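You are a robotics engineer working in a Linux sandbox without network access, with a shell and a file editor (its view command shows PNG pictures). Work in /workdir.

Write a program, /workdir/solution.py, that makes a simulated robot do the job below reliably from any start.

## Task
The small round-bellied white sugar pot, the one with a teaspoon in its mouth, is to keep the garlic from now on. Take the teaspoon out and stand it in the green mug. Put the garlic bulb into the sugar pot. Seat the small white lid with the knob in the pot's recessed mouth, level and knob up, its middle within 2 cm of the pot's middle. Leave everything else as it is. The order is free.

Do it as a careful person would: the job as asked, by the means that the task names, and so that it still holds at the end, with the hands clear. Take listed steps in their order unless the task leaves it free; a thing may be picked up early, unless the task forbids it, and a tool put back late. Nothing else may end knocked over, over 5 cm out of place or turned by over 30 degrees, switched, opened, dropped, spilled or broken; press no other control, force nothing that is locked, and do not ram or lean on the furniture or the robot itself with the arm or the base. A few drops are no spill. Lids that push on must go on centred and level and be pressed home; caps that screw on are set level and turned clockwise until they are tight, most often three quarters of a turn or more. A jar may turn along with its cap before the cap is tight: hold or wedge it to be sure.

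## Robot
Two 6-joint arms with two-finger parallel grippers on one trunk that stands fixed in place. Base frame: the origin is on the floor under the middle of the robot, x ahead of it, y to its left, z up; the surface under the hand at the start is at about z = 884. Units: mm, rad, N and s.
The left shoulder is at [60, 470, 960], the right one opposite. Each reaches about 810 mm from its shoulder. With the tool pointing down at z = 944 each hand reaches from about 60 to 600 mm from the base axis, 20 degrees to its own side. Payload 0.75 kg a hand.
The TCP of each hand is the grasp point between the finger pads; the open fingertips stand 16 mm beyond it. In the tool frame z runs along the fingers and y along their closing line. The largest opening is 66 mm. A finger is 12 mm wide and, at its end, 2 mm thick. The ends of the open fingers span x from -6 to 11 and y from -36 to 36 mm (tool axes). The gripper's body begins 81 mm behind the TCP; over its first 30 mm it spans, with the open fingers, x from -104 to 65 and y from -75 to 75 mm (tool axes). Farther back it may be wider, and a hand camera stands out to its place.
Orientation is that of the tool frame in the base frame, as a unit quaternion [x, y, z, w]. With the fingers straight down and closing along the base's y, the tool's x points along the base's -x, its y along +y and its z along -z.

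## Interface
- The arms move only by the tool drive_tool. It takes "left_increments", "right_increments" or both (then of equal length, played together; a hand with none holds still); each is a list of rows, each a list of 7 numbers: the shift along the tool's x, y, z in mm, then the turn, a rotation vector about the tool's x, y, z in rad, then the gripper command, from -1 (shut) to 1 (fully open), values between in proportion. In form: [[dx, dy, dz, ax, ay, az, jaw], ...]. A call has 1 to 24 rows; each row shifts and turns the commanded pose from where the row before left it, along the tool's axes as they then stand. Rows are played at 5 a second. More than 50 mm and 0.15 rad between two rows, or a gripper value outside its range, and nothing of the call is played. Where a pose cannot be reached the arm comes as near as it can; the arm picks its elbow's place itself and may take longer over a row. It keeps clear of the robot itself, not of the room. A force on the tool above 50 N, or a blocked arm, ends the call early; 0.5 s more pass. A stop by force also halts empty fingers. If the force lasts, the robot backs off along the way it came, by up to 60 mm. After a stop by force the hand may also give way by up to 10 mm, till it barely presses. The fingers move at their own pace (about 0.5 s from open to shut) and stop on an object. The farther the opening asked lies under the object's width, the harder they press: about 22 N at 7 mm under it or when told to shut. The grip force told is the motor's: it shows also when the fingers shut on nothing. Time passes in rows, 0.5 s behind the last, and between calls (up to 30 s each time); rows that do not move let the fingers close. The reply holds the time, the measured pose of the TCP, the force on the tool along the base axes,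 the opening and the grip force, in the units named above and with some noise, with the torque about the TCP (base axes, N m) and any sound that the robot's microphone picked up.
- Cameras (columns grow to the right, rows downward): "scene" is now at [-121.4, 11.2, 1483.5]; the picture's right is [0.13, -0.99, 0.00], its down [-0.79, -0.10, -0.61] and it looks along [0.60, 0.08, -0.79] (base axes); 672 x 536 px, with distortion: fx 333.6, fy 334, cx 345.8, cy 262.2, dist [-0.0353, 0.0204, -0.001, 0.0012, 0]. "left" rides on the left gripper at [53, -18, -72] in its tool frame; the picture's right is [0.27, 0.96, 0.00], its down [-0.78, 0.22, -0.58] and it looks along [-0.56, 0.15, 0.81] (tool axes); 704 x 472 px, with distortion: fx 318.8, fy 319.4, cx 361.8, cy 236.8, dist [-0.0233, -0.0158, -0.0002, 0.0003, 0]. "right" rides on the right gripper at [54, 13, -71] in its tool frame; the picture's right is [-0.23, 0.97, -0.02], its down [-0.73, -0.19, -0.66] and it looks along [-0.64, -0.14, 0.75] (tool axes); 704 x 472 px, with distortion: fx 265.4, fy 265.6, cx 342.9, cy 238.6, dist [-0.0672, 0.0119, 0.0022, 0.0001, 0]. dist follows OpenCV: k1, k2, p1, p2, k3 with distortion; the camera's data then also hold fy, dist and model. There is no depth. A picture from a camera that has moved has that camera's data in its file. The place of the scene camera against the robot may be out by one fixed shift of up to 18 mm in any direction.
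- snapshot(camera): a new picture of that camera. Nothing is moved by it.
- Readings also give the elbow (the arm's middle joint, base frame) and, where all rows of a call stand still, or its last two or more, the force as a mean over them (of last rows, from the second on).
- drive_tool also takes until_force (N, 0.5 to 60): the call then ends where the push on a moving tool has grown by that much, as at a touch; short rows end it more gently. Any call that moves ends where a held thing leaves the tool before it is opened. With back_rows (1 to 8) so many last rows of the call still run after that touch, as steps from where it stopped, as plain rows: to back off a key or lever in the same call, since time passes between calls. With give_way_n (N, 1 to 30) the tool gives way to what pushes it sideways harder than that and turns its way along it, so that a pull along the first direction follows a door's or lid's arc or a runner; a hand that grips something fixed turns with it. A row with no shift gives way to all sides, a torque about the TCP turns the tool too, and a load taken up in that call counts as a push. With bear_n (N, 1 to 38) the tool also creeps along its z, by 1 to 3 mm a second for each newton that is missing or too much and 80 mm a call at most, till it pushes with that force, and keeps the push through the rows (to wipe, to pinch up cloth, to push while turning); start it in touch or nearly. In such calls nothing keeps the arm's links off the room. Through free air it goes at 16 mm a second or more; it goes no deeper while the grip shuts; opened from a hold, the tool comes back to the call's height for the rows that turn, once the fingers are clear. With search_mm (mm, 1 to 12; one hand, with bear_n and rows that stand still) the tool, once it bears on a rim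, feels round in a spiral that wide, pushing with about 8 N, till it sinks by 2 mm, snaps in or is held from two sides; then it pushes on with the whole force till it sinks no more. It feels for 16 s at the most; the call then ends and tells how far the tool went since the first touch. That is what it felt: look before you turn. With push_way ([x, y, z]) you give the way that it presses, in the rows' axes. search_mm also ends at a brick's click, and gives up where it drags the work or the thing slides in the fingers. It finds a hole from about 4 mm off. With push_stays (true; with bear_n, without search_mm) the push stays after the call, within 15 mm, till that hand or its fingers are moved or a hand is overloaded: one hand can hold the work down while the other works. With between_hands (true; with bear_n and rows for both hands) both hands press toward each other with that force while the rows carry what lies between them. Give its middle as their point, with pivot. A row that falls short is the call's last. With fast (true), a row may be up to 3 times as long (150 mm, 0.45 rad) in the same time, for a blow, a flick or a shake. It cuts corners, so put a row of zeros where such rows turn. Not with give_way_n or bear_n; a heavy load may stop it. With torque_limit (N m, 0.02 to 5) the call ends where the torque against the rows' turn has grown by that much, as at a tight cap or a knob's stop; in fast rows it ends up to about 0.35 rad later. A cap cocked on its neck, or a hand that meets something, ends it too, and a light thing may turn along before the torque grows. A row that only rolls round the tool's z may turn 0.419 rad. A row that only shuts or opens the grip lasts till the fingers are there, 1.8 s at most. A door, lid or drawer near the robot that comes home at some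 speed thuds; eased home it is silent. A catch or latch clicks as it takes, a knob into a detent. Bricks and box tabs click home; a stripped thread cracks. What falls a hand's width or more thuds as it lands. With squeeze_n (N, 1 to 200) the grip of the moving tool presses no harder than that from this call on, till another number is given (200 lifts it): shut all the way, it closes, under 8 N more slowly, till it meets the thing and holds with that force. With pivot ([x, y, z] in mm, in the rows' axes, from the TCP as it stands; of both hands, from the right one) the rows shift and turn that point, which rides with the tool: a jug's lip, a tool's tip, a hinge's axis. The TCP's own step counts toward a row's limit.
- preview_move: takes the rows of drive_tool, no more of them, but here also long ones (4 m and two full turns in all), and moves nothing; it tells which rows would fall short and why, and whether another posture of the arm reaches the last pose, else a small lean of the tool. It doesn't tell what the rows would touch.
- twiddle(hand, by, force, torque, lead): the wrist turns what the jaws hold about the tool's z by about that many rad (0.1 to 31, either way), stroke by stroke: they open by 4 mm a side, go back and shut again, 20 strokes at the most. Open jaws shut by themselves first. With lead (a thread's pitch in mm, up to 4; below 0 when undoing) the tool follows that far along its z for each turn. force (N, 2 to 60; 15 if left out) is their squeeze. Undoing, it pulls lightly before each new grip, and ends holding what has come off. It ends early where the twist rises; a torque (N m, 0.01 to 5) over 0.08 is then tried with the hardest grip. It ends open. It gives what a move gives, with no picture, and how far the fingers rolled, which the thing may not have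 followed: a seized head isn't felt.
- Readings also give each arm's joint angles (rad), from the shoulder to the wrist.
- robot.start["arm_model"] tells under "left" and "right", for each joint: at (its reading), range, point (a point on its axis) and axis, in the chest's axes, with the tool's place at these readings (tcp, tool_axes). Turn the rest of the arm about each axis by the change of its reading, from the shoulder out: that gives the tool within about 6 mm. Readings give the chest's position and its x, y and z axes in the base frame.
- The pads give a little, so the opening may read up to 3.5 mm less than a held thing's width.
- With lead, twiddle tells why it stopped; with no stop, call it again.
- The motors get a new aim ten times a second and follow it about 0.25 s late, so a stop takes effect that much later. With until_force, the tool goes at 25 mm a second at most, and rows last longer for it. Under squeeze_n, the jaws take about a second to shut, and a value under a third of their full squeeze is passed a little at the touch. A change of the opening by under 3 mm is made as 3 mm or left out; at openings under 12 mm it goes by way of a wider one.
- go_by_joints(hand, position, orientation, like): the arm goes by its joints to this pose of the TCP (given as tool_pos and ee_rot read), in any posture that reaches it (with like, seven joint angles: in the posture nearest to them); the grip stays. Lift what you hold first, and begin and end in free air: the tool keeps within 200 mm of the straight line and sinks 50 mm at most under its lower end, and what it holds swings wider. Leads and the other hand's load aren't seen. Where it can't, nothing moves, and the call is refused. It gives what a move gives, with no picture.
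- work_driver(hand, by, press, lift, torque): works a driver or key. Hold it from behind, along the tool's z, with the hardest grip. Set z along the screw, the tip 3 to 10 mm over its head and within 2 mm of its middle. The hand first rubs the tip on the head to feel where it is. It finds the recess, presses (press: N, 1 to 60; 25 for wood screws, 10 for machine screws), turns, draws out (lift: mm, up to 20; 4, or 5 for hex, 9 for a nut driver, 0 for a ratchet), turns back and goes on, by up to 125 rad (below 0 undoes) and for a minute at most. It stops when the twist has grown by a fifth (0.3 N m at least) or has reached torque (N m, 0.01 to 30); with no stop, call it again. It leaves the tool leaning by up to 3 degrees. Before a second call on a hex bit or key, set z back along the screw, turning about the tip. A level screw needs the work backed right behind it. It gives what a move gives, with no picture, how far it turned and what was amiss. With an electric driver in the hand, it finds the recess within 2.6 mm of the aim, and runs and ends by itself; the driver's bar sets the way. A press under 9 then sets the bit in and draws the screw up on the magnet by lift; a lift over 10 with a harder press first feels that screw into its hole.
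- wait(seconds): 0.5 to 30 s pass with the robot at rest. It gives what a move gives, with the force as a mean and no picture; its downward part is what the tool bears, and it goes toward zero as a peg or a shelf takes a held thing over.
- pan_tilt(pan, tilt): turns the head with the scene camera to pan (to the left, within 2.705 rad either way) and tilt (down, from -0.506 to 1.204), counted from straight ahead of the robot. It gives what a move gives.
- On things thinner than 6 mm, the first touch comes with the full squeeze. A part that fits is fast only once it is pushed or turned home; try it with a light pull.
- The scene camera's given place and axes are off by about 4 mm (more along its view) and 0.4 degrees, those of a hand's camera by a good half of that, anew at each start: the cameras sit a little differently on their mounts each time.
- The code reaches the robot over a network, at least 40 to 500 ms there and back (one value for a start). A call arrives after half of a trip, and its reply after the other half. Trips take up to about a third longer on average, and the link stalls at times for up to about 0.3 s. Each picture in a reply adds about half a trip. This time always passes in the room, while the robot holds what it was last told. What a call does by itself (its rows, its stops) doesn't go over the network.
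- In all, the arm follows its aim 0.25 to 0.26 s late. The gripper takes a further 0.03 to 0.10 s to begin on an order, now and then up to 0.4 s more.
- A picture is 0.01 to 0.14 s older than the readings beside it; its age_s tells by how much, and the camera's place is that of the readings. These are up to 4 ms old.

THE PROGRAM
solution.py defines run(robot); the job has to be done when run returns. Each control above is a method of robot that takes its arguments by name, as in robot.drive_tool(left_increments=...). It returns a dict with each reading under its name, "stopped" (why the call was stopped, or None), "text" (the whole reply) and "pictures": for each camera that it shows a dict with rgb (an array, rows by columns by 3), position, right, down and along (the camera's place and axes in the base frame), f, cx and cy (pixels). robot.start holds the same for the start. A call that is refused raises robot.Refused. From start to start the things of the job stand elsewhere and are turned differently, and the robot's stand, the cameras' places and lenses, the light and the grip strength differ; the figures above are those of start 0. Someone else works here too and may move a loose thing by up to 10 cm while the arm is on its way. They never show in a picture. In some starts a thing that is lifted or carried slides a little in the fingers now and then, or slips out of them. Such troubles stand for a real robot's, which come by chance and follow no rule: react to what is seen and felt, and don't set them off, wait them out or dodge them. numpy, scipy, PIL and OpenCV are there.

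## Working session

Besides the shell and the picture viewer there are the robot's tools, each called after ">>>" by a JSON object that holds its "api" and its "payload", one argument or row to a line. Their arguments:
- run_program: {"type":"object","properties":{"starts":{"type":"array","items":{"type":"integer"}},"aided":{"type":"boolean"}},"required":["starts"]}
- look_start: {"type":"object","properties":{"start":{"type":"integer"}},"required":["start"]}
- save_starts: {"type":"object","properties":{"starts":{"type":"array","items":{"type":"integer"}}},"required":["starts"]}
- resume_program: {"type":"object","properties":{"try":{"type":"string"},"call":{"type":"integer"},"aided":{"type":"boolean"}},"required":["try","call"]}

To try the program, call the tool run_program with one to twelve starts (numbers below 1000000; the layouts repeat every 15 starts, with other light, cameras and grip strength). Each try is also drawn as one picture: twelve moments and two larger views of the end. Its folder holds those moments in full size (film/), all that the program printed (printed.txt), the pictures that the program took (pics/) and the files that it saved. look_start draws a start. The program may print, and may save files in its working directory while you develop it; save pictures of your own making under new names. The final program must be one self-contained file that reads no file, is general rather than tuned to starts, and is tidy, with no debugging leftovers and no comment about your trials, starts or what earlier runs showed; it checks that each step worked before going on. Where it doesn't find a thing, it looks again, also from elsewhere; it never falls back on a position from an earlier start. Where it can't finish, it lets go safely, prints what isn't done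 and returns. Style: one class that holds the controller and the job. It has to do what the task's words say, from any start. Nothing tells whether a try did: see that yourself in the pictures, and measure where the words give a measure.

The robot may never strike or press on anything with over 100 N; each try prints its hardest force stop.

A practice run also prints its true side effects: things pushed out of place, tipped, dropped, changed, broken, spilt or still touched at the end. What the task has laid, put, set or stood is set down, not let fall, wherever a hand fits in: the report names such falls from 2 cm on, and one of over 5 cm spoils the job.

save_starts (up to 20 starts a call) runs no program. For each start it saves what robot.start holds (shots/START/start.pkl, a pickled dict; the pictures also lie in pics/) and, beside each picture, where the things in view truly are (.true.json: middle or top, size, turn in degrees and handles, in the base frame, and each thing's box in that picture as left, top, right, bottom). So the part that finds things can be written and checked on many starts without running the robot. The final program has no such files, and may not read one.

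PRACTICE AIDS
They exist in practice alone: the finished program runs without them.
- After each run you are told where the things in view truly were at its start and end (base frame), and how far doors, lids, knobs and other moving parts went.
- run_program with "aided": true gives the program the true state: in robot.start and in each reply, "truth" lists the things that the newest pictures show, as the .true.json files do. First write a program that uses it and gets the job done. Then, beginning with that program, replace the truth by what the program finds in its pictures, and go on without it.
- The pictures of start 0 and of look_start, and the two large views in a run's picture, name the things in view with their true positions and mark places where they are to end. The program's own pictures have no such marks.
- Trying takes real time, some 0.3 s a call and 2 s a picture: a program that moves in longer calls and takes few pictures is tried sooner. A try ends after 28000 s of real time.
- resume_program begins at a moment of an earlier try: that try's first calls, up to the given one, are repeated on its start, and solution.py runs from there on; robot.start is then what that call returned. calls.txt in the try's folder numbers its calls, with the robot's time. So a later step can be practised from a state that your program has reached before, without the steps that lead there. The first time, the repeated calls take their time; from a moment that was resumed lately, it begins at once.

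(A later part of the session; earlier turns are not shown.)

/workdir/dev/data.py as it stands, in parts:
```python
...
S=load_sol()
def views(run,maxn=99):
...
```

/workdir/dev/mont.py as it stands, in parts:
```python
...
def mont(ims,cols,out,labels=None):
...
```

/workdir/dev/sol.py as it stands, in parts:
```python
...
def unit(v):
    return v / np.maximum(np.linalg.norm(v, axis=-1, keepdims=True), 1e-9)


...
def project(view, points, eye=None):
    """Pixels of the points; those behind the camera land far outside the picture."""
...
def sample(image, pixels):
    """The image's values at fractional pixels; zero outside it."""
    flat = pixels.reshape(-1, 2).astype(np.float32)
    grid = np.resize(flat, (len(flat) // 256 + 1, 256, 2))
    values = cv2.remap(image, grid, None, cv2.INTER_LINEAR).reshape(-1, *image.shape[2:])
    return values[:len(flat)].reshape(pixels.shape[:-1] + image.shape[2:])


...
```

```bash
cd /workdir; cat dev/parts/20_shapes.py dev/parts/30_class.py
```

```text
# ---------------------------------------------------------------- shapes

def ring(radius, height, tube, count=48, side=1, shade=0, solid=True):
    """A round wire. side: its outer (1) or inner (-1) edge; shade 1: brighter than what lies beyond."""
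    angles = np.linspace(0, 2 * np.pi, count, endpoint=False)
    spokes = np.c_[np.cos(angles), np.sin(angles), np.zeros(count)]
    return Record(points=radius * spokes + height * Z, runs=np.cross(Z, spokes), tube=tube,
                  side=side, shade=shade, solid=solid)


def spoon_edge():
    """The teaspoon's edge as one wire: x runs toward its bowl, z is up when it lies flat."""
    x = np.r_[np.linspace(-66, 20, 16), 47 - 23 * np.cos(np.linspace(0.45, 2.85, 8))]
    side = np.c_[x, np.where(x < 24, np.interp(x, *SPOON_WIDTH), 14.3 * np.sqrt(np.abs(1 - ((x - 47) / 23) ** 2))),
                 np.interp(x, *SPOON_ARCH)]
    points = np.r_[[(-70, 0, side[0, 2])], side * (1, -1, 1), [(70, 0, side[-1, 2])], side[::-1]]
    runs = unit(np.roll(points, -1, axis=0) - points)
    return Record(points=points, runs=unit(runs + np.roll(runs, 1, axis=0)), tube=0.3, side=1, shade=0, solid=False)


# Wires of each thing at its usual size, from the top down, with the origin in its foot.
SHAPES = {
    "pot": [ring(41, 60.4, 7, side=-1, shade=1, solid=False), ring(37.6, 64.4, 1.1, shade=1), ring(7, 35, 37.2)],
    "lid": [ring(1.5, 31.3, 7, 16), ring(36.2, 8.6, 2.8, 64, shade=1)],
    "mug": [ring(37.2, 95, 0.8), ring(25.1, 9.8, 13.4, 32)],
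    "garlic": [ring(8.5, 15.4, 18.7)],
    "stem": [ring(1.5, 48.5, 2.4, 16)],
    "spoon": [spoon_edge()],
}


def outline(shape, pose, scale, eye):
    """Points on the outline that an eye sees of a shape, and the outward directions there."""
    points, normals = [], []
    for wire in shape:
        centres = carry(pose, scale * wire.points)
        runs = wire.runs @ pose[:3, :3].T
        toward = eye - centres
        toward = toward - runs * np.sum(toward * runs, axis=-1, keepdims=True)
        facing = np.sign((toward @ pose[:3, 2]).mean(axis=-1))[..., None, None]
        sine = np.minimum(scale * wire.tube / np.linalg.norm(toward, axis=-1, keepdims=True), 0.9)
        normal = wire.side * facing * unit(np.cross(runs, toward)) * np.sqrt(1 - sine ** 2) + unit(toward) * sine
        points.append(centres + scale * wire.tube * normal)
        normals.append(normal)
    return np.concatenate(points, axis=-2), np.concatenate(normals, axis=-2)


def shades(shape):
    return np.concatenate([np.full(len(wire.points), wire.shade) for wire in shape])


def bare(shape, pixels):
    """Which outline points are not behind a solid wire that comes earlier in the shape."""
    shown, first = np.ones(len(pixels), bool), 0
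    for wire in shape:
        last = first + len(wire.points)
        if wire.solid:
            hull = cv2.convexHull(np.float32(pixels[first:last]))
            shown[last:] &= np.array([cv2.pointPolygonTest(hull, tuple(p), True) < -2 for p in pixels[last:]], bool)
        first = last
    return shown


def contrast(tone):
    """Brightness and two stressed colour differences."""
    mix = np.float32([[0.33, 1.5, -0.6], [0.34, 0, 1.2], [0.33, -1.5, -0.6]])
    channels = tone @ mix
    return np.dstack([blur(channels[..., 0], 0.7), blur(channels[..., 1:], 1.3)])


def edge_evidence(view, shape, pose, scale, reach):
    """Pairs the outline's visible points with the picture's edges up to reach mm from them."""
    eye = view.eye[:3, 3]
    points, normals = outline(shape, pose, scale, eye)
    pixels = project(view, points)
    shown = sample(view.free, pixels) > 0.99
    if shown.sum() < 6:
        return None
    shown &= bare(shape, pixels)
    points, normals, pixels, shade = points[shown], normals[shown], pixels[shown], shades(shape)[shown]
    if len(points) < 6:
        return None
    along = unit(project(view, points + 0.2 * unit(np.cross(normals, eye - points))) - pixels)
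    outward = along[:, ::-1] * (1, -1)
    per_mm = np.sum((project(view, points + 0.2 * normals) - pixels) * outward, axis=1) / 0.2
    outward *= np.sign(per_mm)[:, None]
    span = np.clip(reach * np.abs(per_mm), 2.0, 25)[:, None]
    offsets = np.linspace(-1, 1, 4 * int(span.max()) + 3)
    profile = sample(view.contrast, pixels[:, None] + outward[:, None] * (span * offsets)[..., None])
    change = np.gradient(profile, axis=1) / (span * (offsets[1] - offsets[0]))[..., None]
    strength = np.where(shade[:, None] == 0, np.linalg.norm(change, axis=-1), -change[..., 0]).clip(0)
    found = peak_offset(strength * np.exp(-offsets ** 2 / 2)) * (offsets[1] - offsets[0])
    top = strength[np.arange(len(found)), np.abs(offsets - found[:, None]).argmin(axis=1)]
    return Record(view=view, local=carry(inverse(pose), points) / scale, outward=outward,
                  edges=pixels + outward * span * found[:, None], miss=span[:, 0] * found,
                  noise=np.hypot(0.5, 0.3 * per_mm), trust=(np.abs(found) < 0.85) * top ** 2 / (top ** 2 + 0.025 ** 2))


def fit_outline(views, shape, pose, scale, spread, reaches=(5, 3, 2, 1.5, 1.5)):
    """Fits pose and scale to the pictures; spread says how far each of the seven may be off."""
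    state, evidence = np.zeros(7), []
    steps = np.r_[np.full(3, 1e-2), np.full(4, 1e-4)]

    def misses(state):
        placed, size = nudged(pose, state[:6]), scale * (1 + state[6])
        return np.concatenate([np.sum((project(e.view, carry(placed, size * e.local)) - e.edges) * e.outward, axis=1)
                               / e.noise for e in evidence])

    for reach in reaches:
        evidence = [e for view in views
                    if (e := edge_evidence(view, shape, nudged(pose, state[:6]), scale * (1 + state[6]), reach))]
        if not evidence:
            return Record(pose=pose, scale=scale, match=0.0, points=0)
        trust = np.concatenate([e.trust for e in evidence])
        miss = misses(state)
        slope = np.array([misses(state + step) - miss for step in np.diag(steps)]).T / steps
        for leeway in (3 * reach, reach, reach / 1.5):
            weight = 0.5 * trust / (1 + (miss / leeway) ** 2) ** 2
            step = -np.linalg.solve(slope.T @ (slope * weight[:, None]) + np.diag(spread ** -2),
                                    slope.T @ (weight * miss) + state * spread ** -2)
            state, miss = state + step, miss + slope @ step
    return Record(pose=nudged(pose, state[:6]), scale=scale * (1 + state[6]),
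                  match=float(np.mean(trust * (np.abs(miss) < 2))), points=len(miss))


def outline_scores(view, shape, pose, scale, shifts, grain):
    """For each shift of the pose: (sum of edge agreement, number of outline points in view)."""
    eye = view.eye[:3, 3]
    points, normals = outline(shape, pose, scale, eye - shifts[:, None])
    points += shifts[:, None]
    pixels = project(view, points)
    along = unit(project(view, points + 0.2 * unit(np.cross(normals, eye - points))) - pixels)
    outward = along[..., ::-1] * (1, -1)
    outward *= np.sign(np.sum((project(view, points + 0.2 * normals) - pixels) * outward, axis=-1))[..., None]
    step = max(1.0, grain * view.focal[0] / np.linalg.norm(points.mean(axis=(0, 1)) - eye))
    image = blur(view.contrast, 0.5 * step)
    across, lengthwise = (sample(image, pixels - step * way) - sample(image, pixels + step * way)
                          for way in (outward, along))
    wrong = (shades(shape) != 0) & (across[..., 0] < 0)
    across, lengthwise = np.sum(across ** 2, axis=-1), np.sum(lengthwise ** 2, axis=-1)
    agreement = (np.where(wrong, 0, across) - lengthwise) / (across + lengthwise + 0.07 ** 2)
    shown = sample(view.free, pixels) > 0.99
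    return np.sum(agreement.clip(-0.3) * shown, axis=1), shown.sum(axis=1)


def tints(view, shape, pose, shifts):
    """For each shift: how much brighter, warmer and greener the body is than its surroundings."""
    wire = shape[-1]
    coarse = Record(**{**vars(wire), "points": wire.points[::4], "runs": wire.runs[::4]})
    pixels = project(view, outline([coarse], pose, 1.0, view.eye[:3, 3] - shifts[:, None])[0] + shifts[:, None])
    middle = pixels.mean(axis=1, keepdims=True)
    inside, around = (np.median(sample(view.contrast, middle + (pixels - middle) * size), axis=1)
                      for size in (0.7, 1.4))
    return inside - around


def patch(radius, step):
    """Level shifts on a grid within the radius."""
    steps = np.arange(-(radius // step), radius // step + 1) * step
    shifts = np.array(np.meshgrid(steps, steps, 0.0)).reshape(3, -1).T
    return shifts[np.linalg.norm(shifts, axis=1) <= radius]


class Job:
    """Drives the robot and does the job."""

    def __init__(self, robot):
        self.robot = robot
        self.readings = dict(robot.start)
        self.arms = {side: self.describe_arm(side) for side in SIDES}
        self.cruise = min(self.read_pose(side)[2, 3] for side in SIDES)
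        self.worktop = self.cruise - 250
        self.scene_shift = np.zeros(3)
        self.views, self.links = [], []
        self.things = {}

    # ------------------------------------------------------------ kinematics

    def describe_arm(self, side):
        model = self.robot.start["arm_model"][side]
        shoulder, elbow, wrist = np.array(model["point"])[[1, 3, 5]]
        upper = elbow - shoulder
        slant = np.arctan2(upper @ np.cross(model["axis"][1], Z), upper[2])
        return Record(shoulder=shoulder + self.readings["chest position"], crank=slant - model["at"][1],
                      links=np.linalg.norm([upper, wrist - elbow], axis=1),
                      hand=np.linalg.norm(model["tcp"] - wrist), sense=np.sign(model["axis"][0][2]),
                      limits=np.delete(model["range"], 2, axis=0), flaws=np.zeros(len(FLAW_SPREAD)),
                      command=self.read_pose(side), aim=self.joints(side), bias=np.zeros(6),
                      heading=np.zeros(6), gap=FULL_GAP, mount=None, held=None)

    def joints(self, side):
        return np.delete(self.readings[side + "_joint angles"], 2)

    def read_pose(self, side):
        axes = Rotation.from_quat(self.readings[side + "_ee_rot"]).as_matrix()
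        return pose_of(self.readings[side + "_tool_pos"], axes)

    def forward(self, side, joints, flaws=None):
        """The tool's pose at these joint readings; by default with the flaws found so far."""
        arm = self.arms[side]
        flaws = arm.flaws if flaws is None else flaws
        q, (upper, fore) = joints + flaws[:6], arm.links + flaws[11:13]
        foot = turn([*flaws[6:8], 0]) @ about_z(arm.sense * q[0])
        axes = foot @ about_y(q[1] + q[2])
        wrist = arm.shoulder + flaws[8:11] + upper * foot @ about_y(q[1] + arm.crank)[:, 2] + fore * axes[:, 2]
        axes = axes @ about_z(arm.sense * q[3]) @ about_y(q[4]) @ about_z(arm.sense * q[5])
        return pose_of(wrist + arm.hand * axes[:, 2], axes)

    def as_read(self, side, joints):
        return self.forward(side, joints, 0 * FLAW_SPREAD)

    def posture(self, side, pose, margin=1.0):
        """Joint readings that truly bring the tool to the pose, or None if it is out of reach."""
        arm = self.arms[side]
        upper, fore = arm.links + arm.flaws[11:13]
        foot = turn([*arm.flaws[6:8], 0])
        wrist = (pose[:3, 3] - arm.hand * pose[:3, 2] - arm.shoulder - arm.flaws[8:11]) @ foot
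        span, out = np.linalg.norm(wrist), np.hypot(*wrist[:2])
        if span > upper + fore - 3 - 5 * margin or out < 120 + 20 * margin:
            return None
        bend = np.arccos((span ** 2 - upper ** 2 - fore ** 2) / (2 * upper * fore))
        slant = np.arctan2(out, wrist[2]) - np.arctan2(fore * np.sin(bend), upper + fore * np.cos(bend))
        rest = (foot @ about_z(bearing(wrist)) @ about_y(slant + bend)).T @ pose[:3, :3]
        joints = np.array([arm.sense * bearing(wrist), slant - arm.crank, bend + arm.crank,
                           arm.sense * bearing(rest[:, 2]), np.arccos(rest[2, 2].clip(-1, 1)),
                           arm.sense * np.arctan2(rest[2, 1], -rest[2, 0])]) - arm.flaws[:6]
        room = min((joints - arm.limits[:, 0]).min(), (arm.limits[:, 1] - joints).min(), joints[4] - 8 * DEG)
        return joints if room > (1.5 + 3 * margin) * DEG else None

    def tool(self, side):
        """Where the tool truly is."""
        joints = self.joints(side)
        return self.forward(side, joints) @ inverse(self.as_read(side, joints)) @ self.read_pose(side)

    # ------------------------------------------------------------ motion

    def drive(self, side, commands, **options):
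        """Plays the commanded poses, one a row."""
        arm = self.arms[side]
        for first in range(0, len(commands), 24):
            rows = []
            for command in commands[first:first + 24]:
                step = twist_to(inverse(arm.command) @ command, np.eye(4))
                rows.append([*step.tolist(), float(2 * arm.gap / FULL_GAP - 1)])
                arm.command = command
            reply = self.robot.drive_tool(**{side + "_increments": rows}, **options)
            self.readings.update(reply)
            if reply["stopped"]:
                arm.command, arm.aim = self.read_pose(side), self.joints(side)
                arm.bias, arm.heading = np.zeros(6), np.zeros(6)
                raise RuntimeError(f"the {side} arm stopped: {reply['stopped']}")

    def follow(self, side, postures, pace=30.0):
        """Goes through the postures at pace mm a row, leading each joint by its play."""
        arm = self.arms[side]
        commands, last = [], arm.command
        lead = arm.bias + JOINT_PLAY * arm.heading
        for goal in postures:
            change = goal - arm.aim
            arm.heading = np.where(np.abs(change) > 0.03 * DEG, np.sign(change), arm.heading)
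            lead = arm.bias + JOINT_PLAY * arm.heading
            arc = [self.as_read(side, arm.aim + change * share) for share in np.linspace(0, 1, 9)]
            steps = np.array([twist_to(b, a) for a, b in zip(arc, arc[1:])])
            far, round_ = 8 * np.linalg.norm(steps.reshape(-1, 2, 3), axis=2).max(axis=0)
            rows = int(max(far / pace, round_ / min(0.125, pace / 150))) + 1
            for share in np.arange(1, rows + 1) / rows:
                step = twist_to(self.as_read(side, arm.aim + change * share + lead), last)
                parts = int(max(np.linalg.norm(step[:3]) / 49, np.linalg.norm(step[3:]) / 0.148)) + 1
                commands += [nudged(last, step * (k + 1) / parts) for k in range(parts)]
                last = commands[-1]
            arm.aim = goal
        self.drive(side, commands)
        arm.bias = (arm.bias + arm.aim - self.joints(side)).clip(-2 * DEG, 2 * DEG)
        arm.aim = self.joints(side)

    def straight(self, side, start, goal, margin=0.0):
        """Postures along the straight way between two poses, or None if the arm cannot go it."""
        twist = twist_to(goal, start)
        count = int(max(np.linalg.norm(twist[:3]) / 25, np.linalg.norm(twist[3:]) / 0.11)) + 1
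        postures = [self.posture(side, nudged(start, twist * (k + 1) / count), margin) for k in range(count)]
        if any(q is None for q in postures) or np.abs(np.diff(postures, axis=0)).max(initial=0) > 0.9:
            return None
        return postures

    def glide(self, side, goal, pace=15.0):
        postures = self.straight(side, self.tool(side), goal)
        if postures is None or np.abs(postures[0] - self.joints(side)).max() > 0.9:
            raise RuntimeError(f"the {side} arm has no straight way to {goal[:3, 3].round()}")
        self.follow(side, postures, pace)

    def settle(self, side, goal, point, within=0.8, tries=8):
        """Trims the joints till a point of the tool frame is where the goal puts it."""
        weights = np.array([1, 1, 1, 12, 12, 12])
        for _ in range(tries):
            miss = twist_to(goal @ pose_of(point), self.tool(side) @ pose_of(point))
            if np.linalg.norm(miss[:3]) < within:
                break
            joints = self.joints(side)
            effect = slopes(lambda q: self.forward(side, q) @ pose_of(point), joints, np.full(6, 1e-4))
            # The shoulder has by far the most play, so it stays still if the others can make up for it.
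            for stiffness in (1e8, 1e2):
                matrix = effect * weights[:, None]
                change = np.linalg.solve(matrix.T @ matrix + np.diag([3e4, stiffness, 3e2, 1e2, 1e2, 1e2]),
                                         matrix.T @ (miss * weights))
                left = miss - effect @ change
                if np.linalg.norm(left[3:]) < 2 * DEG and np.linalg.norm(left[:3]) < 0.6 * within:
                    break
            self.follow(side, [joints + 0.8 * change], pace=6)
        return np.linalg.norm(carry(goal, point) - carry(self.tool(side), point))

    def set_gap(self, side, gap, **options):
        arm = self.arms[side]
        arm.gap = gap
        self.drive(side, [arm.command] * 2, **options)
        return self.readings[side + "_finger_gap"]

    # ------------------------------------------------------------ calibration

    def look(self, camera):
        """Takes a picture; one from a hand also goes into the calibration."""
        picture = self.robot.snapshot(camera=camera)["pictures"][camera]
        axes = Rotation.from_matrix(np.column_stack([picture[k] for k in ("right", "down", "along")]))
        view = Record(camera=camera, tone=np.log(picture["rgb"].astype(np.float32) + 12),
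                      focal=np.array([picture["f"], picture.get("fy", picture["f"])]),
                      middle=np.array([picture["cx"], picture["cy"]]) - 0.5, dist=picture.get("dist", np.zeros(5)),
                      free=np.ones(picture["rgb"].shape[:2], np.float32), slack=np.zeros(6), marks=None,
                      eye=pose_of(picture["position"], axes.as_matrix()))
        view.contrast = contrast(view.tone)
        view.widest = 1.3 * np.sum((view.middle / view.focal) ** 2)
        if camera not in SIDES:
            view.eye = shifted(view.eye, self.scene_shift)
            return view
        arm = self.arms[camera]
        if arm.mount is None:
            arm.mount = inverse(self.read_pose(camera)) @ view.eye
        view.joints, view.gap = self.joints(camera), self.readings[camera + "_finger_gap"]
        view.mount = inverse(self.as_read(camera, view.joints)) @ view.eye
        view.eye = self.eye_of(view, arm.flaws)
        for sign, sections in product((-1, 1), FINGER_SECTIONS):
            corners = [(x, sign * (view.gap / 2 + y), z) for z, *across, thick in sections
                       for x in across for y in (-1.5, thick)]
            blot(view.free, project(view, corners, nudged(arm.mount, arm.flaws[13:])))
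        if view.eye[2, 2] < -0.35:
            view.marks = grain_marks(view, self.worktop)
        if view.marks:
            for index, other in enumerate(self.views):
                lines = shared_marks(other, view, self.worktop)
                if lines:
                    self.links.append((index, len(self.views), *lines))
            self.views.append(view)
        return view

    def eye_of(self, view, flaws):
        return self.forward(view.camera, view.joints, flaws) @ nudged(view.mount, flaws[13:])

    def fingertip_evidence(self, side, reach):
        """How far the open fingers' edges lie from where the camera's mount puts them, and the slopes."""
        arm = self.arms[side]
        views = [v for v in self.views if v.camera == side and v.gap > FULL_GAP - 0.5][:10]
        if len(views) < 5:
            return np.zeros(0), np.zeros((0, 6))
        image = blur(np.mean([v.tone.mean(axis=-1) for v in views], axis=0), 0.8)
        edges = np.concatenate([FINGER_EDGES, FINGER_EDGES[:, ::-1] * (1, -1, 1)])
        points = edges[:, :1] + np.diff(edges, axis=1) * np.linspace(0.2, 0.8, 7)[:, None]

        def pixels(twist):
            return project(views[0], points, nudged(arm.mount, arm.flaws[13:] + twist))

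        now = pixels(np.zeros(6))
        outward = unit(now[:, -1] - now[:, 0]) @ np.array([[0, -1], [1, 0]])
        across = now[:, :, None] + outward[:, None, None] * np.arange(-reach, reach + 0.1, 0.5)[:, None]
        found = 0.5 * peak_offset(np.gradient(np.exp(sample(image, across)).mean(axis=1), axis=1))
        slope = [np.sum((pixels(step) - now).mean(axis=1) * outward, axis=1) for step in np.eye(6) * 1e-3]
        return -found, np.array(slope).T * 1e3

    def calibrate(self, rounds=6):
        """Finds the arms' flaws and the worktop's height that make all pictures agree."""
        count = len(FLAW_SPREAD)
        block = {side: 1 + k * count + np.arange(count) for k, side in enumerate(SIDES)}
        spread = np.r_[1e4, FLAW_SPREAD, FLAW_SPREAD, np.tile(PICTURE_SPREAD, len(self.views))]
        for leeway in 0.4 * 2.5 ** np.arange(rounds)[::-1]:
            state = np.concatenate([[0], *(self.arms[s].flaws for s in SIDES), *(v.slack for v in self.views)])
            matrix, pull = np.diag(spread ** -2), -state * spread ** -2

            def add(columns, slope, miss, weight):
                np.add.at(matrix, np.ix_(columns, columns), slope.T @ (slope * weight[:, None]))
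                np.add.at(pull, columns, -slope.T @ (weight * miss))

            columns, chains = [], []
            for k, view in enumerate(self.views):
                columns.append(np.r_[block[view.camera], 1 + 2 * count + 6 * k + np.arange(6)])
                chains.append(np.c_[slopes(lambda flaws: self.eye_of(view, flaws), self.arms[view.camera].flaws,
                                           FLAW_SPREAD * 1e-3), np.eye(6)])
            for a, b, lines_a, lines_b in self.links:
                here, by_a, rise_a = on_plane(self.views[a].eye, lines_a, self.worktop)
                there, by_b, rise_b = on_plane(self.views[b].eye, lines_b, self.worktop)
                miss = (here - there).ravel()
                add(np.r_[0, columns[a], columns[b]], np.c_[rise_a - rise_b, by_a @ chains[a], -by_b @ chains[b]],
                    miss, 0.5 / (leeway ** 2 + miss ** 2) * (leeway / 0.4) ** 1.5)
            for side in SIDES:
                miss, slope = self.fingertip_evidence(side, 14 if leeway > 3 else 4)
                add(block[side][13:], slope, miss, 3 / (1 + (miss / (3 * leeway)) ** 2))
            state += np.linalg.solve(matrix, pull)
            self.worktop += state[0]
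            for side in SIDES:
                self.arms[side].flaws = state[block[side]]
            for view, slack in zip(self.views, state[1 + 2 * count:].reshape(-1, 6)):
                view.slack = slack
                view.eye = nudged(self.eye_of(view, self.arms[view.camera].flaws), slack)
```

```bash
cd /workdir/dev; for f in replay.py data.py mont.py tab.py sc.py det.py shp.py; do echo "#### $f"; cat $f; done
```

```text
#### replay.py
import pickle,numpy as np,glob,types,sys
np.set_printoptions(precision=2,suppress=True,linewidth=170)
def load_sol():
    src=''.join(open(f).read() for f in sorted(glob.glob('/workdir/dev/parts/*.py')))
    open('/workdir/dev/sol.py','w').write(src)
    sys.path.insert(0,'/workdir/dev');import sol;return sol
class Fake:
    def __init__(s,run):
        s.L=pickle.load(open(glob.glob(f'/workdir/runs/{run}*/log.pkl')[0],'rb'));s.start=s.L[0][1];s.next=None
    def snapshot(s,camera): return s.next
    def views(s,job):
        for tag,r in s.L[1:]:
            if 'left_tool_pos' in r: job.readings.update(r)
            for c in r.get('pictures',{}): s.next=r;yield c,tag
#### data.py
from replay import *
import cv2,os
from mont import mont
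S=load_sol()
def views(run,maxn=99):
    f=Fake(run);j=S.Job(f);V=[];n={'left':0,'right':0,'scene':0}
    for c,tag in f.views(j):
        n[c]+=1
        if n[c]<=maxn: V.append(j.look(c));V[-1].tag=tag
    j.calibrate()
    for v in V:
        if v.camera!='scene' and not v.marks: v.eye=j.eye_of(v,j.arms[v.camera].flaws)
    T={}
    for t in f.start.get('truth',[]):
        T[t['name']+('' if 'centre' in t else ' top')]=t
    return j,V,T
def img(v): return np.uint8((np.exp(v.tone)-12).clip(0,255).round())[:,:,::-1].copy()
def crop(v,items,size=240,pad=1.25):
    im=img(v);P=[]
    for shape,pose,scale in items:
        px=S.project(v,S.outline(shape,pose,scale,v.eye[:3,3])[0]);P.append(px[S.bare(shape,px)])
    P=np.concatenate(P);c=(P.max(0)+P.min(0))/2;k=size/(np.ptp(P,axis=0).max()*pad)
    im=cv2.warpAffine(im,np.array([[k,0,size/2-k*c[0]],[0,k,size/2-k*c[1]]]),(size,size),flags=cv2.INTER_CUBIC)
    for p in (P-c)*k+size/2: cv2.circle(im,tuple(np.int32(p*16)),16,(0,0,255),-1,cv2.LINE_AA,4)
    return im
#### mont.py
import cv2,sys,numpy as np
def mont(ims,cols,out,labels=None):
    h=max(i.shape[0] for i in ims);w=max(i.shape[1] for i in ims)
    rows=(len(ims)+cols-1)//cols
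    M=np.zeros((rows*h,cols*w,3),np.uint8)
    for k,i in enumerate(ims):
        r,c=divmod(k,cols);M[r*h:r*h+i.shape[0],c*w:c*w+i.shape[1]]=i
        if labels: cv2.putText(M,str(labels[k]),(c*w+4,r*h+16),0,0.55,(0,255,255),1)
    cv2.imwrite(out,M)
#### tab.py
import json,pickle,sys,numpy as np,glob
def truth(i):
    T={}
    for c in ['scene','left','right']:
        for t in json.load(open(f'/workdir/shots/{i}/pics/000_{c}.true.json'))['things']:
            if 'centre' in t or t['name'] not in T: T[t['name']]=t
    return T
if __name__=='__main__':
  ids=sorted(int(p.split('/')[1]) for p in glob.glob('shots/*'))
  for i in ids[:15]:
    t=dict(truth(i).get('mug')); t.pop('box',0); t.pop('name'); print(i,list(t.values()))
  for i in ids:
    d=pickle.load(open(f'shots/{i}/start.pkl','rb'))
    P=d['pictures']
    print(i,np.int_(d['left_tool_pos']),np.int_(d['right_tool_pos']),d['left_ee_rot'],d['head pan, tilt'],np.int_(P['scene']['position']),[(int(P[c]['f'])) for c in P],[P[c]['model'][0] for c in P])
#### sc.py
from data import *
from tab import truth
class F0:
    def __init__(s,i): s.start=pickle.load(open(f'/workdir/shots/{i}/start.pkl','rb'))
    def snapshot(s,camera): return s.start
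if __name__=='__main__':
  ims=[];ids=range(12,60)
  for i in ids:
    j=S.Job(F0(i));v=j.look('scene');T=truth(i);c=np.array(T['sugar bowl']['centre'])
    d=S.unit(c-v.eye[:3,3]);r=S.unit(np.cross(d,S.Z));u=np.cross(d,r)
    A,B=np.meshgrid(np.arange(-165,165)*2.2,np.arange(-75,45)*2.2)
    ims.append(np.uint8((np.exp(S.sample(v.tone,S.project(v,c+A[...,None]*r+B[...,None]*u)))-12).clip(0,255))[:,:,::-1].copy())
  mont(ims,6,'m0.png',list(ids))
#### det.py
from sc import *
import time
N={'pot':'sugar bowl','lid':'sugar bowl lid','garlic':'garlic bulb','mug':'mug'}
def centre(T,n):
    t=T[N[n]]
    if 'top' in t: return np.array(t['top'])
    c=np.array(t['centre'])
    if n=='mug': c=c-S.about_z(np.radians(t['yaw']))[:,0]*(t['size'][0]-t['size'][1])/2
    return c
if __name__=='__main__':
  R={n:[] for n in N}
  for i in range(0,60,1):
    j=S.Job(F0(i));v=j.look('scene');T=truth(i);z=T['sugar bowl']['foot_top_z'][0]
    G=np.array(np.meshgrid(np.arange(200,740,5.),np.arange(-520,520,5.),z)).reshape(3,-1).T
    for n in N:
        sh=S.SHAPES[n];t=S.tints(v,sh,np.eye(4),G)
        f={'pot':t[:,0],'lid':t[:,0],'garlic':t[:,1],'mug':t[:,2]}[n]
        ok=f>{'pot':.15,'lid':.1,'garlic':.12,'mug':.25}[n]
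        g=G[ok];t=t[ok];s=np.concatenate([np.divide(*S.outline_scores(v,sh,np.eye(4),1,c,3.5)) for c in np.array_split(g,len(g)//1000+1)])
        near=np.linalg.norm((g-centre(T,n))[:,:2],axis=1)<45
        if not near.any(): print('none',i,n);continue
        a=np.flatnonzero(near)[s[near].argmax()];b=np.flatnonzero(~near)[np.nanargmax(s[~near])] if (~near).any() else a
        R[n].append(np.r_[i,s[a],s[b]*(a!=b),t[a],t[b],(g[a]-centre(T,n))[:2],g[b][:2],ok.sum()])
  for n in N:
    A=np.array(R[n]);print(n);print(np.percentile(A[:,1:],[0,10,50,100],axis=0));print(A[np.argsort(A[:,1]-A[:,2])[:3]])
#### shp.py
from data import *
from scipy.optimize import least_squares
ring=S.ring
M={'sugar bowl':(lambda p:[ring(p[0],p[1],p[2],side=-1,shade=1,solid=False),ring(p[3],p[4],p[5],shade=1),ring(p[6],p[7],p[8])],[37,62,3,36.5,62,3,10,31,34.5]),
 'sugar bowl lid':(lambda p:[ring(p[0],p[1],p[2],16),ring(p[3],p[4],p[5],shade=1)],[4.5,30.7,5.3,37.8,7.5,1.2]),
 'mug top':(lambda p:[ring(p[0],p[1],p[2]),ring(p[3],p[4],p[5])],[37,93,2,31,8,8]),
 'garlic bulb':(lambda p:[ring(p[0],p[1],p[2])],[9,19,18])}
D=[(views(r,14 if s==1 else 99),s) for r,s in[('003',.975),('004_start3',1),('004_start4',1)]]
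ims=[]
D[0][0][2]['mug top']={'top':[482.,154,891]}
D[2][0][2]['mug top']={'top':[497.,162,891]}
for n,(mk,p) in M.items():
    p=np.array(p,float);p0=p.copy();F=[]
    for (j,V,T),s in D:
        c=np.array(T[n].get('centre',T[n].get('top')));c[2]=j.worktop
        if hasattr(j,'off'): c+=j.off
        U=[v for v in V if v.camera!='scene' and np.linalg.norm(v.eye[:3,3]-c)<330]
        f=S.fit_outline(U,mk(p),S.pose_of(c),s,np.array([10,10,.01,1e-4,1e-4,1e-4,1e-4]),(10,8,5,3,2,2));F.append([U,f.pose,s])
        if n=='sugar bowl': j.off=f.pose[:3,3]-c
        print(n,f.pose[:3,3]-c,f.match)
    for it in range(8):
        E=[]
        for k,(U,pose,s) in enumerate(F):
            for v in U:
                e=S.edge_evidence(v,mk(p),pose,s,2.5 if it<2 else 1.5)
                if e:
                    allp=S.carry(S.inverse(pose),S.outline(mk(p),pose,s,v.eye[:3,3])[0])/s
                    e.ix=np.linalg.norm(allp[None]-e.local[:,None],axis=2).argmin(1);E.append((k,e))
        def res(x):
            sh=mk(x[6:]);return np.concatenate([np.sum((S.project(e.view,S.outline(sh,S.shifted(F[k][1],[*x[2*k:2*k+2],0]),F[k][2],e.view.eye[:3,3])[0][e.ix])-e.edges)*e.outward,1)/e.noise*e.trust for k,e in E]+[(x[6:]-p0)*2.])
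        r=least_squares(res,np.r_[np.zeros(6),p],loss='cauchy',max_nfev=6);p=r.x[6:]
        for k in range(3): F[k][1]=S.shifted(F[k][1],[*r.x[2*k:2*k+2],0])
    print(n,p)
    for U,pose,s in F:
        f=S.fit_outline(U,mk(p),pose,s,np.array([10,10,1,.05,.05,1e-4,.03]));print('  ',S.twist_to(f.pose,pose)*[1,1,1,57,57,57],round(f.scale,3),round(f.match,2))
    E.sort(key=lambda ke:np.linalg.norm(ke[1].view.eye[:3,3]-F[ke[0]][1][:3,3]))
    ims+=[crop(e.view,[(mk(p),F[k][1],F[k][2])]) for k,e in E[:4]+E[8:14:3]]
mont(ims,6,'m0.png')
```

View /workdir/start0/pics/000_scene.png

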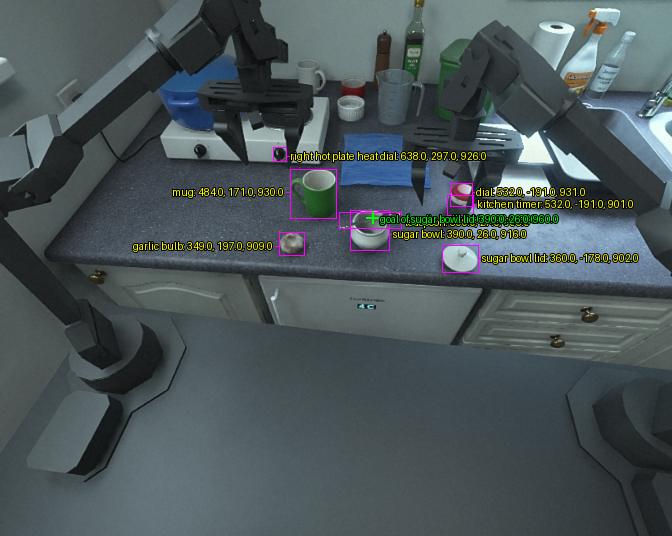

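```bash
cd /workdir; cat dev/base.py; cat dev/e3.py; ls runs/004_start3 runs/004_start3/pics | head -70; python -c "
import json;print(json.dumps(json.load(open('shots/0/pics/000_scene.true.json')))[:2500])"
```

```text
import pickle, time
import numpy as np, cv2
from scipy.spatial.transform import Rotation as Rot
np.set_printoptions(precision=1,suppress=True,linewidth=170)
def Rz(a): return Rot.from_rotvec([0,0,a]).as_matrix()
def Ry(a): return Rot.from_rotvec([0,a,0]).as_matrix()
def Rx(a): return Rot.from_rotvec([a,0,0]).as_matrix()
SH={'left':np.array([60,470,960.]),'right':np.array([60,-470,960.])}
SG={'left':-1,'right':1}
LO=np.array([-3.054,-1.815,0.035,-3.054,-1.83,-3.054]);HI=np.array([3.054,1.22,3.106,3.054,2.199,3.054])
L1=np.hypot(59.55,300);A1=np.arctan2(59.55,300);L2=300.;L3=199.7
def fk(h,q):
    s=SG[h];R=Rz(s*q[0])@Ry(q[1]);p=SH[h]+R@[59.55,0,300];R=R@Ry(q[2]);p=p+R[:,2]*L2
    R=R@Rz(s*q[3])@Ry(q[4])@Rz(s*q[5]);return p+R[:,2]*L3,R
def ik(h,p,R):
    s=SG[h];w=p-R[:,2]*L3-SH[h];d=np.linalg.norm(w)
    if d>L1+L2-1: return None
    az=np.arctan2(w[1],w[0]);e=np.arccos((d*d-L1*L1-L2*L2)/(2*L1*L2))
    q1=np.arctan2(np.hypot(w[0],w[1]),w[2])-np.arctan2(L2*np.sin(e),L1+L2*np.cos(e))-A1;q2=e+A1
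    M=(Rz(az)@Ry(q1+q2)).T@R
    q=np.array([s*az,q1,q2,s*np.arctan2(M[1,2],M[0,2]),np.arccos(np.clip(M[2,2],-1,1)),s*np.arctan2(M[2,1],-M[2,0])])
    return q if np.all(q>LO) and np.all(q<HI) else None
def lean(az,t,roll=0):
    """tool leaning by t toward azimuth az; roll 0: camera under"""
    return Rz(az)@Ry(np.pi-t)@Rz(roll)
rad=np.radians
class B:
    def __init__(s,robot):
        s.robot=robot;s.r=robot.start;s.log=[];s.T={};s.note(s.r,'start')
        s.cmd={h:s.pose(h) for h in SH};s.jaw={h:1. for h in SH}
    def note(s,r,tag):
        s.r=r if 'left_tool_pos' in r else {**s.r,**r}
        for t in r.get('truth',[]) or []:
            if isinstance(t,dict) and ('centre' in t or t['name'] not in s.T): s.T[t['name']]=t
        s.log.append((tag,r))
    def pose(s,h): return np.array(s.r[h+'_tool_pos']),Rot.from_quat(s.r[h+'_ee_rot']).as_matrix()
    def q(s,h): return np.delete(s.r[h+'_joint angles'],2)
    def play(s,h,poses,**kw):
        rows=[];p,R=s.cmd[h]
        for p2,R2 in poses:
            rows.append([*map(float,R.T@(p2-p)),*map(float,Rot.from_matrix(R.T@R2).as_rotvec()),s.jaw[h]]);p,R=p2,R2
        for i in range(0,len(rows),24):
            r=s.robot.drive_tool(**{h+'_increments':rows[i:i+24]},**kw);s.note(r,'drive')
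            if r['stopped']: print('STOP',r['stopped']);s.cmd[h]=s.pose(h);return r
        s.cmd[h]=(p,R);return r
    def line(s,h,p2,R2=None,step=30,**kw):
        p,R=s.cmd[h];R2=R if R2 is None else R2;p2=np.array(p2,float);w=Rot.from_matrix(R.T@R2).as_rotvec()
        n=max(1,int(np.ceil(max(np.linalg.norm(p2-p)/step,np.linalg.norm(w)/0.13))))
        return s.play(h,[(p+(p2-p)*k/n,R@Rot.from_rotvec(w*k/n).as_matrix()) for k in range(1,n+1)],**kw)
    def joint(s,h,p2,R2):
        q1=ik(h,*s.cmd[h]);q2=ik(h,np.array(p2,float),R2)
        if q1 is None: q1=s.q(h)
        if q2 is None: print('no ik',p2);return None
        n=1
        while True:
            P=[fk(h,q1+(q2-q1)*k/n) for k in range(n+1)]
            if all(np.linalg.norm(a[0]-b[0])<35 and Rot.from_matrix(a[1].T@b[1]).magnitude()<0.135 for a,b in zip(P,P[1:])): break
            n+=1
        return s.play(h,P[1:])
    def snap(s,c,tag=''):
        r=s.robot.snapshot(camera=c);s.note(r,'snap '+tag);return r['pictures'][c]
    def rep(s,h,tag=''):
        p,R=s.pose(h);c,Rc=s.cmd[h]
        print(tag,h,'t',s.r['t'],'p',p,'err',p-c,'rot',np.degrees(Rot.from_matrix(R@Rc.T).as_rotvec()),'F',s.r[h+'_ft_force'],'gap',s.r[h+'_finger_gap'],s.r[h+'_gripper_force'])
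    def save(s): pickle.dump(s.log,open('log.pkl','wb'))
def run(robot):
    b=B(robot);T=b.T
    z0=T['sugar bowl']['foot_top_z'][0];pot=T['sugar bowl']['centre']
    park={'left':[300,470,1170],'right':[300,-470,1170]}
    for h in SH: b.joint(h,park[h],lean(0,0))
    b.note(robot.pan_tilt(pan=0,tilt=0.8),'pt');b.snap('scene')
    rng=np.random.default_rng(int(z0))
    for h in SH:
        n=0;sg=-SG[h]
        while n<26:
            p=np.array([pot[0]+rng.uniform(-90,60),sg*rng.uniform(-60,300),z0+rng.uniform(150,210)])
            az=np.arctan2(p[1]-SH[h][1],p[0]-60)+rng.uniform(-.5,.5)
            roll=rng.uniform(-170,170) if n%2 else rng.choice([-1,1])*rng.uniform(120,175)
            R=lean(az,rad(rng.uniform(10,45)),rad(roll))
            look=R@[-.58,0,.8]
            if ik(h,p,R) is None or look[2]>-0.5: continue
            b.joint(h,p,R);b.log[-1][1]['cmd']=b.cmd[h];b.snap(h);n+=1
            if n%5==0:
                for k in range(2):
                    p2=p+rng.uniform(-15,15,3)
                    if ik(h,p2,R) is not None: b.line(h,p2);b.log[-1][1]['cmd']=b.cmd[h];b.snap(h)
        b.joint(h,park[h],lean(0,0))
    b.note(robot.pan_tilt(pan=0.3,tilt=0.6),'pt');b.snap('scene')
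    b.save()
runs/004_start3:
calls.txt
film
film.png
log.pkl
pics
printed.txt
sfm.pkl
solution.py

runs/004_start3/pics:
000_left.json
000_left.png
000_right.json
000_right.png
000_scene.json
000_scene.png
005_scene.json
005_scene.png
007_left.json
007_left.png
010_left.json
010_left.png
014_left.json
014_left.png
017_left.json
017_left.png
019_left.json
019_left.png
022_left.json
022_left.png
024_left.json
024_left.png
026_left.json
026_left.png
030_left.json
030_left.png
034_left.json
034_left.png
037_left.json
037_left.png
039_left.json
039_left.png
041_left.json
041_left.png
043_left.json
043_left.png
046_left.json
046_left.png
050_left.json
050_left.png
054_left.json
054_left.png
058_left.json
058_left.png
061_left.json
061_left.png
063_left.json
063_left.png
065_left.json
065_left.png
069_left.json
069_left.png
073_left.json
073_left.png
075_left.json
075_left.png
078_left.json
078_left.png
080_left.json
{"time_s": 0.0, "things": [{"name": "teaspoon", "centre": [390.0, 27.0, 953.0], "size": [136.0, 28.0, 14.0], "yaw": -73.0, "tilt": 1, "foot_top_z": [945.0, 961.0], "handles": [[385.0, 45.0, 952.0]], "box": [339, 212, 401, 228]}, {"name": "garlic bulb", "centre": [349.0, 197.0, 909.0], "size": [54.0, 55.0, 50.0], "yaw": -63.0, "tilt": 0, "foot_top_z": [884.0, 934.0], "box": [279, 232, 304, 255]}, {"name": "sugar bowl", "centre": [390.0, 26.0, 916.0], "size": [87.0, 87.0, 63.0], "yaw": -73.0, "tilt": 0, "foot_top_z": [884.0, 947.0], "box": [350, 210, 389, 250]}, {"name": "sugar bowl lid", "centre": [360.0, -178.0, 902.0], "size": [76.0, 76.0, 35.0], "yaw": 7.0, "tilt": 0, "foot_top_z": [884.0, 919.0], "handles": [[360.0, -178.0, 915.0]], "box": [442, 245, 478, 272]}, {"name": "mug", "centre": [484.0, 171.0, 930.0], "size": [113.0, 76.0, 93.0], "yaw": 84.0, "tilt": 0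, "foot_top_z": [884.0, 977.0], "handles": [[490.0, 223.0, 938.0]], "box": [290, 169, 336, 218]}, {"name": "dial", "centre": [532.0, -191.0, 931.0], "moves": "turns", "axis": [0.0, 0.0, -1.0], "pivot": [532.0, -191.0, 922.0], "now": 0.0, "shut_open": [0.0, 355.0], "box": [450, 183, 472, 206]}, {"name": "kitchen timer", "centre": [532.0, -191.0, 901.0], "size": [60.0, 60.0, 34.0], "yaw": -123.0, "tilt": 0, "foot_top_z": [884.0, 918.0], "box": [447, 195, 473, 215]}, {"name": "right hot plate heat dial", "centre": [638.0, 297.0, 926.0], "handles": [[639.0, 297.0, 926.0]], "moves": "turns", "axis": [-0.98, -0.05, 0.18], "pivot": [648.0, 298.0, 924.0], "now": 210.0, "shut_open": [210.0, 0.0], "box": [273, 147, 286, 161]}]}
```

```bash
cd /workdir/dev; cat > v1.py <<'E'
from data import *
ims=[]
for r in ['003','004_start3','004_start4']:
    j,V,T=views(r)
    for n,k,rad in (('teaspoon',4,85),('garlic bulb',2,40)):
        c=np.array(T[n]['centre'])
        U=[v for v in V if v.camera!='scene' and S.sample(v.free,S.project(v,c[None]))[0]>.9]
        U.sort(key=lambda v:np.linalg.norm(v.eye[:3,3]-c))
        for v in U[:k]:
            d=S.unit(c-v.eye[:3,3]);rr=S.unit(np.cross(d,S.Z));u=np.cross(d,rr)
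            A,B=np.meshgrid(np.linspace(-rad,rad,300),np.linspace(-rad,rad,300))
            ims.append(np.uint8((np.exp(S.sample(v.tone,S.project(v,c+A[...,None]*rr+B[...,None]*u)))-12).clip(0,255))[:,:,::-1].copy())
mont(ims,6,'m0.png')
E
python v1.py
```

```text
(no output)
```

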